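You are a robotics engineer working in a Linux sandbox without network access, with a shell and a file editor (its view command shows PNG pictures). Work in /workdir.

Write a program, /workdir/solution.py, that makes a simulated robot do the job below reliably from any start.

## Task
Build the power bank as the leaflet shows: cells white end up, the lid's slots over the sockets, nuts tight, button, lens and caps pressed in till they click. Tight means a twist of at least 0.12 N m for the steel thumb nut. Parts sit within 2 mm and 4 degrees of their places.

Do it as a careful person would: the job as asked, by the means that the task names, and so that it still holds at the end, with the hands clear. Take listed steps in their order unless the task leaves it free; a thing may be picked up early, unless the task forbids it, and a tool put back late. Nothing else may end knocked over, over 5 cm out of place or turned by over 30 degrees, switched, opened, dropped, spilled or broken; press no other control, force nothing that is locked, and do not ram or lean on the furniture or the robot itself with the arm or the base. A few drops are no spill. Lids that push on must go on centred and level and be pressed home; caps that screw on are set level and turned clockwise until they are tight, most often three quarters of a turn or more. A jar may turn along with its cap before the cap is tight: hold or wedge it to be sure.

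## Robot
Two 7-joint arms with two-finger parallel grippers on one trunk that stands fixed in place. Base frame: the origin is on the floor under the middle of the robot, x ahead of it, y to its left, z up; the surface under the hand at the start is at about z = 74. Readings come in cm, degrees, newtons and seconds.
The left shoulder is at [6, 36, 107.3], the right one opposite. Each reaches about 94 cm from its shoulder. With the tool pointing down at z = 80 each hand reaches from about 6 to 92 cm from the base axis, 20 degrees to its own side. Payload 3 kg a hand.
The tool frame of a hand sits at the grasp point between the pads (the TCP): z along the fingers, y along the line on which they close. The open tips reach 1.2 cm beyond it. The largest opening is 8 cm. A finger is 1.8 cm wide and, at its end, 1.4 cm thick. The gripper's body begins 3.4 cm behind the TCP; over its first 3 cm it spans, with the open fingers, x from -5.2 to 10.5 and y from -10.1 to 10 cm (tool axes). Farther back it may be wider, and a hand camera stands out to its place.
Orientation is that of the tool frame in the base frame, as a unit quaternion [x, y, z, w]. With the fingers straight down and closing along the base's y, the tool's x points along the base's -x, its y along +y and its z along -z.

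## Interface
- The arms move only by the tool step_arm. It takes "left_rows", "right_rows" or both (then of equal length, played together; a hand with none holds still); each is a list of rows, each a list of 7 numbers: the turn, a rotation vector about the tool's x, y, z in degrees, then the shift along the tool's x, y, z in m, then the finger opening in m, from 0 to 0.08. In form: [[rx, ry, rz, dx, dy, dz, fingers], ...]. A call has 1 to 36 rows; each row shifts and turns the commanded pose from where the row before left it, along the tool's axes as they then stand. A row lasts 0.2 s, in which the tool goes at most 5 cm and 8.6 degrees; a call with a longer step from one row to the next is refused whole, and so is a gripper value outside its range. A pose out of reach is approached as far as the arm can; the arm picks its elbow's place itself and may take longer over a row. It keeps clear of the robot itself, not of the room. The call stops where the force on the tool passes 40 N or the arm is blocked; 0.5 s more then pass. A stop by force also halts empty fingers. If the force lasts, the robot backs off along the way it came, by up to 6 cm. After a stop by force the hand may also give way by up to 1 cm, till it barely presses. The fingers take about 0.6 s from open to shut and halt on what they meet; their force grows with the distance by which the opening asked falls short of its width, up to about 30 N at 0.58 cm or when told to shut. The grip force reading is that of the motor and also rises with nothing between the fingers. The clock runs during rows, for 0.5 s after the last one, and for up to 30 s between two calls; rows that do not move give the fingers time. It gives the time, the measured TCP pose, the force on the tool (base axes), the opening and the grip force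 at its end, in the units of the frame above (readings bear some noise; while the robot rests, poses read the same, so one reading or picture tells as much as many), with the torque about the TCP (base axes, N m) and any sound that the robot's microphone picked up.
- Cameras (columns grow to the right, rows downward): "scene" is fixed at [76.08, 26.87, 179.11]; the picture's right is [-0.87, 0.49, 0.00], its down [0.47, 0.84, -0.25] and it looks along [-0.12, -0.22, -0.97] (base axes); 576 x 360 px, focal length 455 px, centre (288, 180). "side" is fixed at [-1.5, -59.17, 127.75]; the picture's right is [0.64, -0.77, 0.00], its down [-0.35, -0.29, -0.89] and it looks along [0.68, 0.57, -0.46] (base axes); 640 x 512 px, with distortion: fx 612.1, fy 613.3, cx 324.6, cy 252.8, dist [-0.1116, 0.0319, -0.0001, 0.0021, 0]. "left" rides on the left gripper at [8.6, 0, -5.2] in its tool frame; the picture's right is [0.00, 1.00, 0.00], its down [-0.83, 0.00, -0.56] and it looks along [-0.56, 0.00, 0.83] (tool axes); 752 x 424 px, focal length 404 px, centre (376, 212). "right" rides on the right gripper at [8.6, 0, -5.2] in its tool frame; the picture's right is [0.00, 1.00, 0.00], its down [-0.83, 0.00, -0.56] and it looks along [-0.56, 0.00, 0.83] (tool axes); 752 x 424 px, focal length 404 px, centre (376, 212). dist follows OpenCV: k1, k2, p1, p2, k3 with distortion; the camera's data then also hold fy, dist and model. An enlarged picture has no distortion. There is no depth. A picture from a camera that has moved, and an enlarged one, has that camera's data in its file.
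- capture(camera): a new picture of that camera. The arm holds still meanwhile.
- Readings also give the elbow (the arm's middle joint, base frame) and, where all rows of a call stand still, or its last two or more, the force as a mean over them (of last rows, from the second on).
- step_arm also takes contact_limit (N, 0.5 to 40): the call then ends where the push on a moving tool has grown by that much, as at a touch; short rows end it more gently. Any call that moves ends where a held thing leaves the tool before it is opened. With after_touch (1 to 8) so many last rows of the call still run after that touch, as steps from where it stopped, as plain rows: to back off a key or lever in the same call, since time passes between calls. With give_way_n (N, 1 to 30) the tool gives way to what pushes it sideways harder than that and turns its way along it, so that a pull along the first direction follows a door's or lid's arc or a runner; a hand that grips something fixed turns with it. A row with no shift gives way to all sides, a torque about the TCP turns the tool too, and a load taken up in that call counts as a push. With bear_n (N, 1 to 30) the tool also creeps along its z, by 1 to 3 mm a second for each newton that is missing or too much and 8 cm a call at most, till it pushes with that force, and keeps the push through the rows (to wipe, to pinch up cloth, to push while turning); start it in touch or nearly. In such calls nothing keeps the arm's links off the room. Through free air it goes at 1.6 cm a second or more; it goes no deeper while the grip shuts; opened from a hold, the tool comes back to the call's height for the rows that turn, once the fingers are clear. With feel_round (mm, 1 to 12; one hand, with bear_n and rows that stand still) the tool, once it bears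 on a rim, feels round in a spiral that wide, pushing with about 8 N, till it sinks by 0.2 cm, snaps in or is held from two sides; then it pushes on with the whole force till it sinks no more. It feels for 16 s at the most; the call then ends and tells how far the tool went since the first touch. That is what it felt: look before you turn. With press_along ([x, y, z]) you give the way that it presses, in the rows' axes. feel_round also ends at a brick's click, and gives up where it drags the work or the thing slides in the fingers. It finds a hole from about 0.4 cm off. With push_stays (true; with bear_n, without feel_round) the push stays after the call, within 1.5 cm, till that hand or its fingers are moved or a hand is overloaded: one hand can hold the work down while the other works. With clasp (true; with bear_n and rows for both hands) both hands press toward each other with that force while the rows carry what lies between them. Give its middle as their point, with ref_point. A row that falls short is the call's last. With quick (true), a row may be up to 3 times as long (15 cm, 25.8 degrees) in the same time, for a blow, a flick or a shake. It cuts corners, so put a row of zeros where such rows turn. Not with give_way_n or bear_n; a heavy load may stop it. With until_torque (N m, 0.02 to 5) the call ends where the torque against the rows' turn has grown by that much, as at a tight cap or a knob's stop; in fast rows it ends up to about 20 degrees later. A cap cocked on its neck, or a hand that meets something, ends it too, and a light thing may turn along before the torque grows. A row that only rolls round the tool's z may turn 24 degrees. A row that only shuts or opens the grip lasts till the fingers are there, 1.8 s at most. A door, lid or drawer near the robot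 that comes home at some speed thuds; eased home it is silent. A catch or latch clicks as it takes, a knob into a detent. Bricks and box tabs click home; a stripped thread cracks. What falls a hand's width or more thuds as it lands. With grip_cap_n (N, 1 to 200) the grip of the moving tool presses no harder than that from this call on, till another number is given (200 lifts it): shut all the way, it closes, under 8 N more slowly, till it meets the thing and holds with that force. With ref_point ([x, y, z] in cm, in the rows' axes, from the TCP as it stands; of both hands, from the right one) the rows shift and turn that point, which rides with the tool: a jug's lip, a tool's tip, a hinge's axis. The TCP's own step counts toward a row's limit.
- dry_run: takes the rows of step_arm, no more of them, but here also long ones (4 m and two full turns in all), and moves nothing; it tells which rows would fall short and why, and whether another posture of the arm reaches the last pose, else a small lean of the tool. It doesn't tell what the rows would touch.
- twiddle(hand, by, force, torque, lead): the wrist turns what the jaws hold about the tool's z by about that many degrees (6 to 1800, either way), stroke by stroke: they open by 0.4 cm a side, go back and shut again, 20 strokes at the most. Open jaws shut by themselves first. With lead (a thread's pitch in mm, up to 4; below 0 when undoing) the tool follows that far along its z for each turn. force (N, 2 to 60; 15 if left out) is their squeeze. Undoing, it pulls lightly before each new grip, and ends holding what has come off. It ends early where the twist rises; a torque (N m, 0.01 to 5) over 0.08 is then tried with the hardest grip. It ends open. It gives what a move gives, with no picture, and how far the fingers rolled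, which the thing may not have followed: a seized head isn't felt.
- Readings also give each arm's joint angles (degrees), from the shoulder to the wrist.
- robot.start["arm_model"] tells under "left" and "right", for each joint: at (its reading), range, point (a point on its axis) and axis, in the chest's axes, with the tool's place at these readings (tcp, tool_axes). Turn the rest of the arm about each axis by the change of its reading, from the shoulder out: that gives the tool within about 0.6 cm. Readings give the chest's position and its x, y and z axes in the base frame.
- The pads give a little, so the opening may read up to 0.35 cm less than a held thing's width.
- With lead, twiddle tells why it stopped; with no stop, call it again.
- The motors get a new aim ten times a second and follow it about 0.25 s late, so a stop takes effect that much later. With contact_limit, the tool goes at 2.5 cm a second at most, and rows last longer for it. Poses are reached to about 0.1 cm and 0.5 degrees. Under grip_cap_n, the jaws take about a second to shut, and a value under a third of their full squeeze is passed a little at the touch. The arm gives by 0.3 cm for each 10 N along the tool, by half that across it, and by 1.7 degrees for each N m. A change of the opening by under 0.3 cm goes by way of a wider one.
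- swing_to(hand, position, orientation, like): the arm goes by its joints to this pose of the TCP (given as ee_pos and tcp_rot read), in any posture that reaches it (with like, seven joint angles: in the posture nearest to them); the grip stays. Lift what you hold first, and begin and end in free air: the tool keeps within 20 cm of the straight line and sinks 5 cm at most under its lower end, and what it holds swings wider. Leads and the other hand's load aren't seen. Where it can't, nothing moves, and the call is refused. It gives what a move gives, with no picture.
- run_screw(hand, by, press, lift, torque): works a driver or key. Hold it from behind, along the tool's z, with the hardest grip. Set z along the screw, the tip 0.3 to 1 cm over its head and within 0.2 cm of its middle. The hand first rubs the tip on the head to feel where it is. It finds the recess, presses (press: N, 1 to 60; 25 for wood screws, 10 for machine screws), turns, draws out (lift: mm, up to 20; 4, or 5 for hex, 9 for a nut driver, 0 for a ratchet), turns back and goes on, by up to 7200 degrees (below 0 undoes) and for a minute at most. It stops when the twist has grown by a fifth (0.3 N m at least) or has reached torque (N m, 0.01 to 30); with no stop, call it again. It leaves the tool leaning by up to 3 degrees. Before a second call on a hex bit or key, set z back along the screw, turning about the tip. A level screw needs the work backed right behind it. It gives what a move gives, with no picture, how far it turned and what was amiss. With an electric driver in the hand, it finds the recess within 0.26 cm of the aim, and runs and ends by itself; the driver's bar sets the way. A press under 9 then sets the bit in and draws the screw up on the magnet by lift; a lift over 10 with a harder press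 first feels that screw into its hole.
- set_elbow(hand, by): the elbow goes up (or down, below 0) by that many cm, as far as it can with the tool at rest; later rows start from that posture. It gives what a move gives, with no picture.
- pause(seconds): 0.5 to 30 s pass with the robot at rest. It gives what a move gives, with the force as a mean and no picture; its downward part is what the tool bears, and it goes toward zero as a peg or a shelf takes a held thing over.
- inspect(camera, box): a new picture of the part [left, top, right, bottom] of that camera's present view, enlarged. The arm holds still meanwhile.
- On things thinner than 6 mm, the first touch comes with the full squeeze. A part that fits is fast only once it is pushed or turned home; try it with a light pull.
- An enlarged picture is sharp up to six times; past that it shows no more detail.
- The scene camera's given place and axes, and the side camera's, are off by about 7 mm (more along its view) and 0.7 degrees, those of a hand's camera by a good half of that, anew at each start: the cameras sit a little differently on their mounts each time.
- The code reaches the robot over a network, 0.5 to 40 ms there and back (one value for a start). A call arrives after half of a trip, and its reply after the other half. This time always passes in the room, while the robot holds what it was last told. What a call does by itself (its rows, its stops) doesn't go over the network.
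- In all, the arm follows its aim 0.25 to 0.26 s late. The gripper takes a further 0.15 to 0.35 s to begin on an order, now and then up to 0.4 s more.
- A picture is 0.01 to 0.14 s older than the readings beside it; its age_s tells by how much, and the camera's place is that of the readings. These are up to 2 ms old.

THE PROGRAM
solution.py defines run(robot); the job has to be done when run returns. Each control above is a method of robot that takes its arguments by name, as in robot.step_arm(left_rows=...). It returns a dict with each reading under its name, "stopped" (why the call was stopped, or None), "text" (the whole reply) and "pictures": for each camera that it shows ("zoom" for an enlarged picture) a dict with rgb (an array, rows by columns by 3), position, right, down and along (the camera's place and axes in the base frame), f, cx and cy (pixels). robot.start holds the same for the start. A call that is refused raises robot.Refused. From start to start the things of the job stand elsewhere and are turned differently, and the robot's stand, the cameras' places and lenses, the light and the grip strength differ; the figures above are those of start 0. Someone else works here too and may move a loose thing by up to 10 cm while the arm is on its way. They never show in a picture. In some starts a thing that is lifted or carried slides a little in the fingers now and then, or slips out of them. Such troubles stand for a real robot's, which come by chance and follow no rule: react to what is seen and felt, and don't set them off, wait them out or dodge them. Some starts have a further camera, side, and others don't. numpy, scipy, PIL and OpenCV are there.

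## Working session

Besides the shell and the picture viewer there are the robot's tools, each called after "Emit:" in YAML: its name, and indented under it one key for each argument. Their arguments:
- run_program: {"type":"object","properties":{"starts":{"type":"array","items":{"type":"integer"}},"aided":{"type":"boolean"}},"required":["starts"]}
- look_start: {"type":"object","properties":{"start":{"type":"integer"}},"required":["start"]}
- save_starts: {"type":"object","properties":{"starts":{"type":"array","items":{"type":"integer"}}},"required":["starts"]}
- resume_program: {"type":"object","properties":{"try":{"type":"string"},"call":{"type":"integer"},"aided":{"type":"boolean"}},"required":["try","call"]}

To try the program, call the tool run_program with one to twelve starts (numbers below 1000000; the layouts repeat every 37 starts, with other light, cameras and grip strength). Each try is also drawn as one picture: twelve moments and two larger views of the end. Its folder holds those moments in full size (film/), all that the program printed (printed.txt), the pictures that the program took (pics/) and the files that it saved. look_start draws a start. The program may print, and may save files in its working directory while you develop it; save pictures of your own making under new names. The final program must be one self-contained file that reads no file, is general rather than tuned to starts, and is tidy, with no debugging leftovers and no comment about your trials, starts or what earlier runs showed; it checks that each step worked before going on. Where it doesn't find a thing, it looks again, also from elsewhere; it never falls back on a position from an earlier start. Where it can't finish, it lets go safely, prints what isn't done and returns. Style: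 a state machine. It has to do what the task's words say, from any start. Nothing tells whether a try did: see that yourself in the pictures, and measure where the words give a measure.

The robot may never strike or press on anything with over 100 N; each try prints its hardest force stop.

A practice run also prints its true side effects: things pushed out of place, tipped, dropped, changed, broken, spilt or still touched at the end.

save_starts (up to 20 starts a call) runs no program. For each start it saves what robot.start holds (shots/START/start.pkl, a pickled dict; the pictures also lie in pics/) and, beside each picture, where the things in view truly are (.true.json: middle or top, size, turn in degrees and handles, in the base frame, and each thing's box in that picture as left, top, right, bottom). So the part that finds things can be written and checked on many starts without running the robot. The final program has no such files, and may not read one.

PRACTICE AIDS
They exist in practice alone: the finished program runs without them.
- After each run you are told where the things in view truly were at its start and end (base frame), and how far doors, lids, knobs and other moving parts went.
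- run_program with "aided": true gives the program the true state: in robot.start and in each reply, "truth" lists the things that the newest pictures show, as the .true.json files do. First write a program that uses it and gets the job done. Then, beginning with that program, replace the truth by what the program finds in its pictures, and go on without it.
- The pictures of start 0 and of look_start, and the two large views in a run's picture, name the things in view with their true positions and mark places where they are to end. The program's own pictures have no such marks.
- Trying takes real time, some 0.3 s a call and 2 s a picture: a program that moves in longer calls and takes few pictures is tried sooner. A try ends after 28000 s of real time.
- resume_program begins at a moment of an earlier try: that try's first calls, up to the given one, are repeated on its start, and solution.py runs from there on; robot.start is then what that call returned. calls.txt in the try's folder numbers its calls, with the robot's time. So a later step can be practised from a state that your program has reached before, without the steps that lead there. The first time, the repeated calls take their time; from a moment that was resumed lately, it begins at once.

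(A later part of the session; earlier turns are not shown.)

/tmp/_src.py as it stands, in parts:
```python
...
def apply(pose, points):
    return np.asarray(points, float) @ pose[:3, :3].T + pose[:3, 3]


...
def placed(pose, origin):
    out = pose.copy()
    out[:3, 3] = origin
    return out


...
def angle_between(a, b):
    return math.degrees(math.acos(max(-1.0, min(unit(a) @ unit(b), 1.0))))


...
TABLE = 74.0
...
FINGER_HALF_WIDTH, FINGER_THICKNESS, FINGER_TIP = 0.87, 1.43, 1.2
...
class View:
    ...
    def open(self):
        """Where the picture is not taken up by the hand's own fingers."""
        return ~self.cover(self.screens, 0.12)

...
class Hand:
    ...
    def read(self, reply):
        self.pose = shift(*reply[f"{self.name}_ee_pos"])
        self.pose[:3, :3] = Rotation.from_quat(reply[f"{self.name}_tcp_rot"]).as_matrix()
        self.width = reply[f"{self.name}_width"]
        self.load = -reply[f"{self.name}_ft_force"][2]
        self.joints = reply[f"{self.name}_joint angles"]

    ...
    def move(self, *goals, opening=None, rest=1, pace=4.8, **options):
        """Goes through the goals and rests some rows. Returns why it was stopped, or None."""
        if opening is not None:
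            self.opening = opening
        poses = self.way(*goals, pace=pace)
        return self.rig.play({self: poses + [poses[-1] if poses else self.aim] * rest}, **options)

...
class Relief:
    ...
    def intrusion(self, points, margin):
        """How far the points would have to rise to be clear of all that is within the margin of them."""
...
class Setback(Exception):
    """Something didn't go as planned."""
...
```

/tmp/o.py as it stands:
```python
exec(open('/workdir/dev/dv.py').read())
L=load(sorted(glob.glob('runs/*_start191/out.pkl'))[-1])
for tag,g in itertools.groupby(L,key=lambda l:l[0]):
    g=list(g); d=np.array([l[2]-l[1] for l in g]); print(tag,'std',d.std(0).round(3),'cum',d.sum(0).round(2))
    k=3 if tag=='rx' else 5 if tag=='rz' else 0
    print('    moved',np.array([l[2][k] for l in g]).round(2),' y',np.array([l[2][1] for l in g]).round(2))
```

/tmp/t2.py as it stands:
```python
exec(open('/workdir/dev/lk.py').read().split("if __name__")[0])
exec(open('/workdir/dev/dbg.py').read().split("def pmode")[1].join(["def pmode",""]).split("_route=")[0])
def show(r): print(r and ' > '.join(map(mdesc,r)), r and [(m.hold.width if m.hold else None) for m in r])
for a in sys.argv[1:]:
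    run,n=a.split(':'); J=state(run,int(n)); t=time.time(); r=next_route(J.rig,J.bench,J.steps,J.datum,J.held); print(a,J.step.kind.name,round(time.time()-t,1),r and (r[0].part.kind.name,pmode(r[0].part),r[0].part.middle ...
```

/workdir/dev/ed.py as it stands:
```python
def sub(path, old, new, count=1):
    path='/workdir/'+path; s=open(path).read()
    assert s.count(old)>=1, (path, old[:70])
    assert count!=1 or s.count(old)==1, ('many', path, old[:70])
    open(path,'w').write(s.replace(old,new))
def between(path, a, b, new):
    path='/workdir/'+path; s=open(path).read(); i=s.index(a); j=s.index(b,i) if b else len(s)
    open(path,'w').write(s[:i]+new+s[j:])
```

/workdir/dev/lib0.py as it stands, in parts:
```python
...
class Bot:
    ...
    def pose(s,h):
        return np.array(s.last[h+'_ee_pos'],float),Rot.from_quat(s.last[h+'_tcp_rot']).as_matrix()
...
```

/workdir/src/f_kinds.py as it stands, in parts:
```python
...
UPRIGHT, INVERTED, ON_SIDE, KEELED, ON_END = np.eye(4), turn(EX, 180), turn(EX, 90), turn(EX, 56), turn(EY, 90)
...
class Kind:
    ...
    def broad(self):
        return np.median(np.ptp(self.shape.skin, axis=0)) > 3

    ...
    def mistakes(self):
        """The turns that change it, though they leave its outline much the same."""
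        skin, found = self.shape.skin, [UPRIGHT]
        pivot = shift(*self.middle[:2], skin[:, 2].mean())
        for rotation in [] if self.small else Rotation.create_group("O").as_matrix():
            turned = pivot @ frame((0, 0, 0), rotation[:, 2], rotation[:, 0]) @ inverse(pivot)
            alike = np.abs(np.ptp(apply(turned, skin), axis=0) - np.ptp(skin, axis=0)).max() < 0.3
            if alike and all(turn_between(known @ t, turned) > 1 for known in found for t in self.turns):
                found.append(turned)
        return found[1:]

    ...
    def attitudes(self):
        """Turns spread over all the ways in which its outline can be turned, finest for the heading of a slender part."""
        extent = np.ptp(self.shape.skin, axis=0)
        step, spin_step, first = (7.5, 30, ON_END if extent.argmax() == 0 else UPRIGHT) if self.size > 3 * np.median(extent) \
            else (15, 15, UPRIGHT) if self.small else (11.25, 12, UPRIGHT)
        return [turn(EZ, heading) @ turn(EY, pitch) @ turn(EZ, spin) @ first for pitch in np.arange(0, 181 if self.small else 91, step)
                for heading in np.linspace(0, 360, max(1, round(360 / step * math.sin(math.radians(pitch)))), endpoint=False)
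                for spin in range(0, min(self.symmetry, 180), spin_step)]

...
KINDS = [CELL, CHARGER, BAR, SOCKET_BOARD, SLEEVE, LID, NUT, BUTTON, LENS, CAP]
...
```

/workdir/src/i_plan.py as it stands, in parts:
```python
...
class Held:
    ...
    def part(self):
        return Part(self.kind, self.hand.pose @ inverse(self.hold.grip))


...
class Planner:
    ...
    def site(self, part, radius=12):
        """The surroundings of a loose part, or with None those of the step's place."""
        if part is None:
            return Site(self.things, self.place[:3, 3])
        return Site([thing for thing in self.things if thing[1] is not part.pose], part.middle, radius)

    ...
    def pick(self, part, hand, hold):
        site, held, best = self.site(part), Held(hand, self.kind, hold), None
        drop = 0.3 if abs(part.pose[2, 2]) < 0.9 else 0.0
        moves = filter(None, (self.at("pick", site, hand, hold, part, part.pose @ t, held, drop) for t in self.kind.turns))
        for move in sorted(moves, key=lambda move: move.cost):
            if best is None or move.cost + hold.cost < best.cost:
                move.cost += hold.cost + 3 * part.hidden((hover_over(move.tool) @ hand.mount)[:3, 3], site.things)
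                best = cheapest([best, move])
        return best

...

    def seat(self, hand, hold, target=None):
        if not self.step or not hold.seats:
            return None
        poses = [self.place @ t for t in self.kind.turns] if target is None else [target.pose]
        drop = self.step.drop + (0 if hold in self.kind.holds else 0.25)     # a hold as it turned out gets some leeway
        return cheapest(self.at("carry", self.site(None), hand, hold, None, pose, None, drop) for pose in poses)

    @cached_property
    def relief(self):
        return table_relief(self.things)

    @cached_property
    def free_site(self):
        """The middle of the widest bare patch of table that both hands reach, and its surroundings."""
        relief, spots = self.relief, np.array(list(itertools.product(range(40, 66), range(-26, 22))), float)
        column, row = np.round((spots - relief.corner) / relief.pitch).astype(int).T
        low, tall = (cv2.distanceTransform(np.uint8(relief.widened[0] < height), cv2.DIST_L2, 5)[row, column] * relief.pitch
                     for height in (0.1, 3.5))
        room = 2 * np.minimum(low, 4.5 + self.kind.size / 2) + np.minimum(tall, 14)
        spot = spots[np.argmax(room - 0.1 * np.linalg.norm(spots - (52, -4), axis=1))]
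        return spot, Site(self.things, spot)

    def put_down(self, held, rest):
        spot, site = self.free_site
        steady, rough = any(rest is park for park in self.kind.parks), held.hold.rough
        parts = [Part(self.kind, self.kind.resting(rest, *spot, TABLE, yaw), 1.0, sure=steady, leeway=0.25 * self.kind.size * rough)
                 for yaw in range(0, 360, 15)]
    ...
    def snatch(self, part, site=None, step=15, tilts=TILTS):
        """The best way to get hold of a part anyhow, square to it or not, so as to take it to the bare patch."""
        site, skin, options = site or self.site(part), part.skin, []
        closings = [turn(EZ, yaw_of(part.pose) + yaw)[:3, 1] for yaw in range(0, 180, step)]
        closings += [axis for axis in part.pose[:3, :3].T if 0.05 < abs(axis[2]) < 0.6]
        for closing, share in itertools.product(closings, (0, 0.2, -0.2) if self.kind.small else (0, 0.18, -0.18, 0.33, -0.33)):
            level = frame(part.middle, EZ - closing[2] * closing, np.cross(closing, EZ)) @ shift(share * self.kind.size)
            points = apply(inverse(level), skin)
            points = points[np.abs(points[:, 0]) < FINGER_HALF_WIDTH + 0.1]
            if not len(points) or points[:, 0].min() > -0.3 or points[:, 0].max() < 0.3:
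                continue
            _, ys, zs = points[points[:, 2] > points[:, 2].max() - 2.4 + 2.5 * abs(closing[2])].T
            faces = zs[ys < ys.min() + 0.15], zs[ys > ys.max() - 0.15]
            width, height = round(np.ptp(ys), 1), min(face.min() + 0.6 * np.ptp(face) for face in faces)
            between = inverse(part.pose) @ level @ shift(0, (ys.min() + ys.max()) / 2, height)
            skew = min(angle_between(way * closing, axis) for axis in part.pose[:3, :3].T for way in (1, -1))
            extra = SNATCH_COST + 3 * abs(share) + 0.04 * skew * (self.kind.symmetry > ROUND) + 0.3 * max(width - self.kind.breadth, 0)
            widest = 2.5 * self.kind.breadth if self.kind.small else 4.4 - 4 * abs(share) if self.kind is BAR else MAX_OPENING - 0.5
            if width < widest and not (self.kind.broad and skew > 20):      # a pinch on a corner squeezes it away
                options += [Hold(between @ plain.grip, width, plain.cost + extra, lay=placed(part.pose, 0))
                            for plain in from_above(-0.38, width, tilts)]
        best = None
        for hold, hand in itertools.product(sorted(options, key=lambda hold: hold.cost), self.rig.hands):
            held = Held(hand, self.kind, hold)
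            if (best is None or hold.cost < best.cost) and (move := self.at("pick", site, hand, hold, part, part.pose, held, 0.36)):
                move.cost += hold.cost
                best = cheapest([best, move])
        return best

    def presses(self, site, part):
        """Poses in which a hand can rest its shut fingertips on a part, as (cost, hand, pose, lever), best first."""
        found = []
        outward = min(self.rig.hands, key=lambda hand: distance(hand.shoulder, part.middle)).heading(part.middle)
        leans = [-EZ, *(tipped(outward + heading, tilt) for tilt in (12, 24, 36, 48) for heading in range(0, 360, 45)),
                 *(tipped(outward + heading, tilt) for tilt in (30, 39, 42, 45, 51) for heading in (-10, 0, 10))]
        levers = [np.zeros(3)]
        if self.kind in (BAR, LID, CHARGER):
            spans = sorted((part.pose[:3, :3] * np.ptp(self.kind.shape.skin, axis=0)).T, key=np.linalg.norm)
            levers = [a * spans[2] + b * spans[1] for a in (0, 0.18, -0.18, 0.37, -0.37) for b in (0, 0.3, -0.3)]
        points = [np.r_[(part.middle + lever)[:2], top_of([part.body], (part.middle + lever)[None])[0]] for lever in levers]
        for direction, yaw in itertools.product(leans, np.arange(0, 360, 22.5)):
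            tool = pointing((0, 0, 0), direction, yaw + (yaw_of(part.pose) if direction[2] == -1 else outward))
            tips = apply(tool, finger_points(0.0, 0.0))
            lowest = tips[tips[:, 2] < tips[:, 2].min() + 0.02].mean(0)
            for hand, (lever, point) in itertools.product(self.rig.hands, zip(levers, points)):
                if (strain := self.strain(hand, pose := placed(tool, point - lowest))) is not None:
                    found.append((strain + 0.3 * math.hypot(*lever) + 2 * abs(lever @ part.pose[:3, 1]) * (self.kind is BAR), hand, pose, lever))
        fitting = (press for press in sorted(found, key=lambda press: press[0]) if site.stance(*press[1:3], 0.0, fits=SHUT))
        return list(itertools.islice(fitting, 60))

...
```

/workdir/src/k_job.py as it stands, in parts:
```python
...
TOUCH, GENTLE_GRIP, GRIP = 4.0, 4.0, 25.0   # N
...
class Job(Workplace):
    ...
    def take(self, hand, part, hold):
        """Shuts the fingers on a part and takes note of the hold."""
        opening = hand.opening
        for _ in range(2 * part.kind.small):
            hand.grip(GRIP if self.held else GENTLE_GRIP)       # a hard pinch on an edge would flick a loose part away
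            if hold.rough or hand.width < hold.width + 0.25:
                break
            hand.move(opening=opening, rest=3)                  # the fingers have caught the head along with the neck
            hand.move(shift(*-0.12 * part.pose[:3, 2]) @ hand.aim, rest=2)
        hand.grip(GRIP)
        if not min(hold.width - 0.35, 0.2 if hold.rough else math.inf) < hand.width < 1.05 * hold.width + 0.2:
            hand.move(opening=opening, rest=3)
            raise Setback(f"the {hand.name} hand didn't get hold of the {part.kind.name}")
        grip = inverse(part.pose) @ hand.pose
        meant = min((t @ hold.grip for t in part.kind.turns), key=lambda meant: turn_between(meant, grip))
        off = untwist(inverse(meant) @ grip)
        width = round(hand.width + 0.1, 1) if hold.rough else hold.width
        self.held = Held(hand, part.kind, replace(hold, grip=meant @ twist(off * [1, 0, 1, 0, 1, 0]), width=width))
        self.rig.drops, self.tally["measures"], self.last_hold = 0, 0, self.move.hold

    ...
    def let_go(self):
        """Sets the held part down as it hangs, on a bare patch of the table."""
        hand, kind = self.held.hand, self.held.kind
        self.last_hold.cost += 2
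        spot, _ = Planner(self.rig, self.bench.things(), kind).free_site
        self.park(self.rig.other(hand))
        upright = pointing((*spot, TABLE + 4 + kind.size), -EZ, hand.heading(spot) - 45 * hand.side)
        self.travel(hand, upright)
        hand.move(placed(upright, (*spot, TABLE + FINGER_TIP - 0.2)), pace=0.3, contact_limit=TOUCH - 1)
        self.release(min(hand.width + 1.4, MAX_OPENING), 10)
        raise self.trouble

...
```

View /workdir/v/a.png

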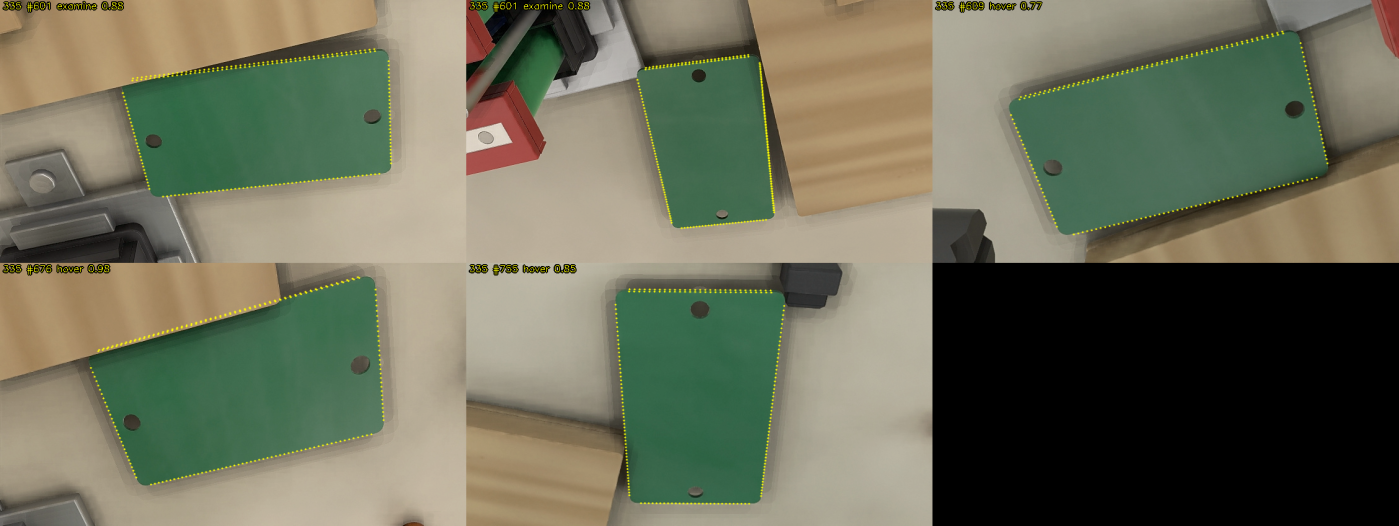

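```bash
cd /workdir; export OMP_NUM_THREADS=1; cat > /tmp/e5.py <<'E'
import sys; sys.path.insert(0,'/workdir/dev')
from ed import *
sub('src/i_plan.py','''            skew = min(angle_between(way * closing, axis) for axis in part.pose[:3, :3].T for way in (1, -1))
''','''            skew, span = min((angle_between(way * closing, axis), span)
                             for axis, span in zip(part.pose[:3, :3].T, self.kind.extent) for way in (1, -1))
            cornered = self.kind.broad and (skew > 20 or span > max(width + 0.3, 2.5))      # such a pinch squeezes it away
''')
sub('src/i_plan.py','''            if width < widest and not (self.kind.broad and skew > 20):      # a pinch on a corner squeezes it away
''','''            if width < widest and not cornered:
''')
sub('src/i_plan.py','''sorted((part.pose[:3, :3] * np.ptp(self.kind.shape.skin, axis=0)).T, key''','''sorted((part.pose[:3, :3] * self.kind.extent).T, key''')
sub('src/i_plan.py','''        drop = 0.3 if abs(part.pose[2, 2]) < 0.9 else 0.0
''','''        sunk = float(np.clip(site.fine.intrusion(part.skin, 0), 0, 0.12))       # it may have been seen a little too low
        drop = 0.3 if abs(part.pose[2, 2]) < 0.9 else sunk
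''')
sub('src/f_kinds.py','''    @cached_property
    def size(self):
        return float(np.ptp(self.shape.skin, axis=0).max())

    @cached_property
    def breadth(self):
        return float(np.ptp(self.shape.skin, axis=0)[:2].min() if self.size > 2 else self.size)
''','''    @cached_property
    def extent(self):
        return np.ptp(self.shape.skin, axis=0)

    @cached_property
    def size(self):
        return float(self.extent.max())

    @cached_property
    def breadth(self):
        return self.size if self.small else float(self.extent[:2].min())
''')
sub('src/f_kinds.py','''np.median(np.ptp(self.shape.skin, axis=0)) > 3''','''np.median(self.extent) > 3''')
sub('src/f_kinds.py','''np.ptp(apply(turned, skin), axis=0) - np.ptp(skin, axis=0))''','''np.ptp(apply(turned, skin), axis=0) - self.extent)''')
sub('src/f_kinds.py','''        extent = np.ptp(self.shape.skin, axis=0)
        step, spin_step, first = (7.5, 30, ON_END if extent.argmax() == 0 else UPRIGHT) if self.size > 3 * np.median(extent) \\
            else (15, 15, UPRIGHT) if self.small else (11.25, 12, UPRIGHT)
''','''        step, spin_step = (15, 15) if self.small else (11.25, 12) if self.broad else (7.5, 30)
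        first = ON_END if not (self.small or self.broad) and self.extent.argmax() == 0 else UPRIGHT
''')
sub('src/k_job.py','''            hand.move(opening=opening, rest=3)
            raise Setback(f"the {hand.name} hand didn't get hold''','''            hand.move(opening=min(opening, hand.width + 0.8), rest=3)
            raise Setback(f"the {hand.name} hand didn't get hold''')
sub('src/k_job.py','''        hand.move(placed(upright, (*spot, TABLE + FINGER_TIP - 0.2)), pace=0.3, contact_limit=TOUCH - 1)
''','''        if not hand.move(placed(upright, (*spot, TABLE + FINGER_TIP + 0.8)), pace=0.3, rest=0, contact_limit=TOUCH - 1):
            hand.move(placed(upright, (*spot, TABLE + FINGER_TIP - 0.1)), pace=0.1, contact_limit=TOUCH - 1)
''')
E
python /tmp/e5.py; python - <<'E'
import sys; sys.argv=['x']
exec(open('/workdir/dev/lk.py').read())
for k in KINDS: print(k.name,k.extent,k.broad,k.size>3*np.median(k.extent),len(k.attitudes))
E
python /tmp/t2.py 053_start339:880 053_start339:910 053_start339:1290 053_start335:601 053_start335:673; for r in 336 337; do P="route|identify|!!|left the tool|stock" W=130 dev/ev 053_start$r 370 800 | grep -v "^==" | cut -c1-130 | head -42; done
```

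```text
cell [1.816 1.727 6.5  ] False True 390
charging board [5.78 0.76 6.  ] True False 2700
contact bar [8.49 2.2  0.86] False True 2340
socket board [8.8   5.    0.917] True False 2700
sleeve [9.57  5.969 7.73 ] True False 2700
lid [9.6 6.  0.7] True False 2700
nut [1.826 1.737 1.3  ] False False 184
button [1.294 1.231 1.35 ] False False 184
lens [1.6   1.522 1.5  ] False False 184
cap [1.55  0.957 1.365] False False 2208
053_start339:880 lid 0.2 ('lid', '-z', array([54.2,  9.5, 74.3])) pickRt0y71o7.40^0.00c14.9 > put_downRt0y86o7.40^0.00c5.0 [np.float64(6.0), np.float64(6.0)]
053_start339:910 lid 0.3 ('lid', '-z', array([46. ,  0.9, 74.3])) pickRt0y86o7.40^0.00c0.7 > hand_overLt90y-135o7.20^0.00c6.0 > carryLt0y-90o7.40^0.00c0.1 [6.0, 6.0, 6.0]
053_start339:1290 lid 0.3 ('lid', '-z', array([46.7,  0.9, 74.3])) pickRt0y85o7.40^0.00c0.7 > hand_overLt90y-135o7.20^0.00c6.0 > carryLt0y-90o7.40^0.00c0.1 [6.0, 6.0, 6.0]
053_start335:601 socket board 4.3 ('socket board', '-z', array([ 60.4, -17.9,  74.4])) dragRt0y60o0.00^0.00c32.0 [None]
053_start335:673 socket board 0.3 ('socket board', '-z', array([ 57.5, -18.9,  74.4])) pickRt0y1o5.90^0.00c16.0 > put_downRt0y91o6.40^0.00c5.0 [np.float64(5.0), np.float64(5.0)]
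 route ('charging board', '+z', ([69. , -5.01, 78.07])) carryRt0y90o1.55^1.28c3.3
 #376 499s step R16 69.01,-5.01,17.73 err[0.01 -0. -0. ] F[-0.1 -0.1 0.1] w0.0  INJECTED left the tool
!! SETBACK the right hand was stopped on its way: the held thing left the tool
 stock cap+z@83.6,-28.9:0.98 cap+z@52.3,-6.3:0.96 lid+z@74.5,-36.0:0.92 cont+z@43.1,-40.0:0.91 cont+z@50.9,-26.1:0.83 nut+z@43.5,-
 identify 2 views charging board@[92.1 42.5 77. ] s0.08 -> charging board+z@[92. 42.9 77. ] 0.21 col 0.63
 identify 2 views charging board@[69.7 -5.7 80.1] s0.03 -> charging board-x@[69.8 -4.2 80. ] 0.37 col 0.38
 identify 4 views charging board@[69.7 -5.7 80.1] s0.03 -> charging board-z~19@[69.9 -5.4 79.8] 0.30 col 0.48
 identify 2 views charging board@[70. -1.1 84.4] s0.00 -> charging board+y@[69.5 -3.8 81.9] 0.28 col 0.21
 stock char+z@69.0,-5.0:0.51 cap+z@52.3,-6.3:0.93 cont+z@50.9,-26.1:0.85 cap+z@83.6,-28.9:0.83 cont+z@43.1,-40.0:0.75 lid+z@74.5,-
 identify 2 views charging board@[69. -5. 78.1] s0.51 -> charging board-x~32@[69.6 -4.9 79.1] 0.66 col 0.84
 identify 4 views charging board@[69. -5. 78.1] s0.51 -> charging board+z~33@[69.1 -4.9 79. ] 0.77 col 0.16
 identify 2 views charging board@[93.6 48.8 77. ] s0.23 -> charging board-z@[92.4 48.1 77.1] 0.14 col 0.43
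 identify 2 views charging board@[91.8 42. 77. ] s0.08 -> charging board-z~5@[91.4 45.2 77.1] 0.23 col 0.61
 identify 2 views charging board@[94.2 40.2 77. ] s0.08 -> charging board+y@[95. 42.9 74.4] 0.16 col 0.63
!! SETBACK no charging board is to be seen
 stock cont+z@43.1,-40.0:0.94 cap+z@52.3,-6.3:0.94 cap+z@83.6,-28.9:0.92 lid+z@74.5,-36.0:0.86 cont+z@50.9,-26.1:0.85 nut+z@43.5,-
 identify 2 views charging board@[93.6 47. 77. ] s0.26 -> charging board-z@[92.2 47.6 77.1] 0.17 col 0.53
 identify 2 views charging board@[92.5 41.4 77. ] s0.08 -> charging board+y@[94.5 44. 74.4] 0.14 col 0.54
 identify 2 views charging board@[96.6 49.3 77. ] s0.06 -> charging board+y@[99.2 46.6 74.4] 0.14 col 0.00
!! SETBACK no charging board is to be seen
 stock char+z@69.0,-5.1:0.43 cap+z@52.3,-6.3:0.97 cap+z@83.6,-28.9:0.93 lid+z@74.5,-36.0:0.91 cont+z@43.1,-40.0:0.89 cont+z@50.9,-
 identify 2 views charging board@[69. -5.1 78.1] s0.43 -> charging board+z~39@[69.3 -4.8 79.4] 0.66 col 0.20
 identify 4 views charging board@[69. -5.1 78.1] s0.43 -> charging board+z~33@[69.1 -4.8 79. ] 0.80 col 0.17
 identify 2 views charging board@[69.6 -4.1 84.5] s0.26 -> charging board-x~24@[68.9 -7.1 84.7] 0.47 col 0.24
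 identify 4 views charging board@[69.6 -4.1 84.5] s0.26 -> charging board+y@[68.4 -4.4 81.9] 0.30 col 0.27
 identify 2 views charging board@[91.7 46.4 77. ] s0.25 -> charging board+y~25@[91.9 46.5 77.1] 0.32 col 0.36
 identify 2 views charging board@[91.3 43.3 77. ] s0.21 -> charging board+x@[92.1 42.9 77. ] 0.16 col 0.63
 identify 2 views charging board@[94.2 40.5 77. ] s0.07 -> charging board+y@[94.5 43.1 74.4] 0.13 col 0.52
 identify 2 views charging board@[69.9 -4.7 82. ] s0.07 -> charging board+x@[71.6 -4.6 79.6] 0.36 col 0.03
 identify 4 views charging board@[69.9 -4.7 82. ] s0.07 -> charging board-z@[69.4 -4. 79.6] 0.30 col 0.31
 identify 2 views charging board@[92.9 47.3 77. ] s0.06 -> charging board-z@[91. 46.8 77.1] 0.15 col 0.67
!! SETBACK no charging board is to be seen
 stock char+z@69.0,-5.0:0.49 cap+z@83.6,-28.9:0.94 lid+z@74.5,-36.0:0.92 cont+z@43.1,-40.0:0.87 cap+z@52.3,-6.3:0.84 cont+z@50.9,-
 identify 2 views charging board@[69. -5. 78.1] s0.49 -> charging board+z~35@[69. -4.7 78.9] 0.74 col 0.52
 identify 4 views charging board@[69. -5. 78.1] s0.49 -> charging board+z~33@[69.1 -4.9 79. ] 0.83 col 0.31
 route ('charging board', '+z~33', ([69.11, -4.86, 79.02])) pickLt11y-84o1.55^0.00c5.8 > put_downLt23y-88o1.55^0.00c6.4 > pickRt28
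 route ('charging board', '+z', ([69. , -5.01, 78.07])) carryLt23y-88o1.55^1.40c5.0
!! SETBACK the charging board is not to be made out in the fingers
 stock cap+z@83.6,-28.9:0.97 cap+z@52.3,-6.3:0.94 cont+z@43.1,-40.0:0.92 lid+z@74.5,-36.0:0.89 cont+z@50.9,-26.1:0.83 nut+z@61.2,-
 route ('charging board', '+z', ([76.16, -12.04, 77.37])) pickRt4y90o1.55^0.00c1.2 > carryRt0y90o1.55^1.32c3.5
 route ('charging board', '+z', ([69.01, 4.99, 78.09])) carryRt0y90o1.55^1.26c3.3
 #395 512s step R16 69.20,4.90,17.66 err[0.19 -0.04 -0.12] F[-0.1 0. -0. ] w0.0  INJECTED left the tool
!! SETBACK the right hand was stopped on its way: the held thing left the tool
 stock lid+z@74.5,-26.0:0.90 cont+z@61.4,1.0:0.90 cont+z@63.4,-24.7:0.83 cap+z@40.2,-10.1:0.83 nut+z@36.2,-18.1:0.79 cap+z@55.2,-3
 identify 2 views charging board@[92.4 51.5 77. ] s0.08 -> charging board+y@[95. 53. 74.4] 0.16 col 0.63
 identify 2 views charging board@[92.7 57.1 77. ] s0.06 -> charging board+x~25@[91. 55.2 76.9] 0.21 col 0.51
 identify 2 views charging board@[68. 6.4 84.5] s0.02 -> charging board+z@[68.9 6.8 84.5] 0.46 col 0.08
 identify 4 views charging board@[68. 6.4 84.5] s0.02 -> charging board+x~7@[68.6 5.6 82.2] 0.42 col 0.23
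 stock char+z@69.0,4.9:0.51 cap+z@55.2,-39.6:0.97 lid+z@74.5,-26.0:0.82 cont+z@63.4,-24.7:0.78 butt-z@84.0,-39.0:0.78 cap+z@40.2,-
 identify 2 views charging board@[69. 4.9 78.1] s0.51 -> charging board+z~25@[68.8 4.7 78.9] 0.86 col 0.22
 identify 2 views charging board@[68.3 4.6 79.6] s0.32 -> charging board+z~12@[69. 4.3 79.9] 0.44 col 0.11
 identify 4 views charging board@[68.3 4.6 79.6] s0.32 -> charging board+z~25@[68.8 4.7 78.9] 0.66 col 0.20
 identify 2 views charging board@[95.8 47.5 77. ] s0.02 -> charging board+z@[94. 50.3 77. ] 0.11 col 0.64
 identify 2 views charging board@[68.4 3. 79.5] s0.01 -> charging board-z~34@[69.6 4.1 79.6] 0.58 col 0.69
 identify 4 views charging board@[68.4 3. 79.5] s0.01 -> charging board+x~33@[69.1 4.6 78.5] 0.48 col 0.62
!! SETBACK no charging board is to be seen
 stock cap+z@55.2,-39.6:0.93 cap+z@40.2,-10.1:0.89 nut+z@43.7,-14.3:0.80 nut+z@36.2,-18.1:0.74 lid+z@74.5,-26.0:0.74 cont+z@63.4,-
 identify 2 views charging board@[94.4 50.4 77. ] s0.09 -> charging board+y@[94.9 52.9 74.4] 0.13 col 0.68
 identify 2 views charging board@[68. 5.6 84.5] s0.02 -> charging board-z@[68.8 5.7 83.6] 0.53 col 0.04
 identify 4 views charging board@[68. 5.6 84.5] s0.02 -> charging board-x@[68.5 5.6 84.6] 0.34 col 0.09
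!! SETBACK no charging board is to be seen
 stock char+z@69.0,5.0:0.43 cap+z@40.2,-10.1:0.94 cont+z@63.4,-24.7:0.91 lid+z@74.5,-26.0:0.89 cap+z@55.2,-39.6:0.87 slee+z@52.6,1
 identify 2 views charging board@[69. 5. 78.1] s0.43 -> charging board+z~25@[68.8 4.6 79. ] 0.81 col 0.17
 identify 2 views charging board@[93.8 50.6 77. ] s0.08 -> charging board+y@[94.5 53.1 74.4] 0.15 col 0.47
 identify 2 views charging board@[90.9 53.1 77. ] s0.07 -> charging board-z@[91.4 55.7 77.1] 0.15 col 0.50
 identify 2 views charging board@[92.8 57.2 77. ] s0.06 -> charging board-z@[91.5 54.9 77.1] 0.14 col 0.50
!! SETBACK no charging board is to be seen
 stock char+z@69.0,5.2:0.37 cap+z@55.2,-39.6:0.95 lid+z@74.5,-26.0:0.88 cont+z@63.4,-24.7:0.87 cont+z@61.4,1.0:0.84 cap+z@40.2,-10
 identify 2 views charging board@[69. 5.2 78.1] s0.37 -> charging board-x~40@[68.5 4.9 80. ] 0.79 col 0.75
 identify 4 views charging board@[69. 5.2 78.1] s0.37 -> charging board-z~23@[68.5 4.6 78.9] 0.67 col 0.61
 route ('charging board', '-z~23', ([68.49, 4.57, 78.86])) pickLt0y-88o1.60^0.00c15.3 > put_downLt0y-88o1.60^0.00c5.0
 route ('charging board', '-z~23', ([48. , -6. , 77.89])) put_downLt0y-88o1.60^0.00c5.0
 identify 2 views charging board@[48.1 -6. 77.9] s1.00 -> charging board+y~5@[45.9 -5. 74.3] 0.80 col 0.68
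 identify 4 views charging board@[48.1 -6. 77.9] s1.00 -> charging board+y~5@[45.9 -5. 74.3] 0.77 col 0.68
 route ('charging board', '+y~5', ([45.89, -5. , 74.3 ])) pickRt10y100o7.40^0.00c2.0 > hand_overLt47y-13o1.35^0.00c7.8 > carryLt15
 route ('charging board', '+z~45', ([52., -2., 88.])) hand_overLt49y-16o1.35^0.00c8.4 > carryLt28y-90o1.55^1.32c4.3
 route ('charging board', '+z', ([69.01, 4.99, 78.09])) carryLt28y-90o1.55^1.39c4.5
```

```bash
cd /workdir; ls; ls backup; wc src/*.py; cat dev/o.py; cat dev/mk
```

```text
__pycache__
backup
data
dev
pics
runs
shots
solution.py
src
start0
v
c1505
c1630
c1650
c1900
c2100
c2215
c2330
src_0800
src_1338
src_1452
   107    309   2564 src/a_geometry.py
   156   1055   8020 src/b_shapes.py
   136    823   5892 src/c_models.py
   331   2117  17811 src/d_vision.py
   217   1245  10906 src/e_robot.py
   236   1616  12225 src/f_kinds.py
   298   2099  17365 src/g_finding.py
    96    637   5192 src/h_room.py
   403   2915  23617 src/i_plan.py
   184   1274  10768 src/j_looking.py
   464   2491  24041 src/k_job.py
  2628  16581 138401 total
C=('carry',)
CUT=70
DROPS={s:[(i,C,t) for i,t in v] for s,v in {
335:[(14,.7),(16,.7),(11,.3)],336:[(15,.75),(17,.7),(8,.7)],337:[(18,.7),(13,.6),(8,.75)],338:[(19,.75),(14,.8),(11,.6)],
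339:[(16,.8),(17,.8),(12,.6)],340:[(15,.85),(18,.85),(13,.75)],341:[(9,.7),(10,.7),(19,.9)],342:[(3,.7),(11,.7),(17,.9)]}.items()}
#!/bin/bash
cd /workdir; cat src/*.py dev/xl.py "$@" > solution.py; python3 -m py_compile solution.py && wc -l solution.py
```

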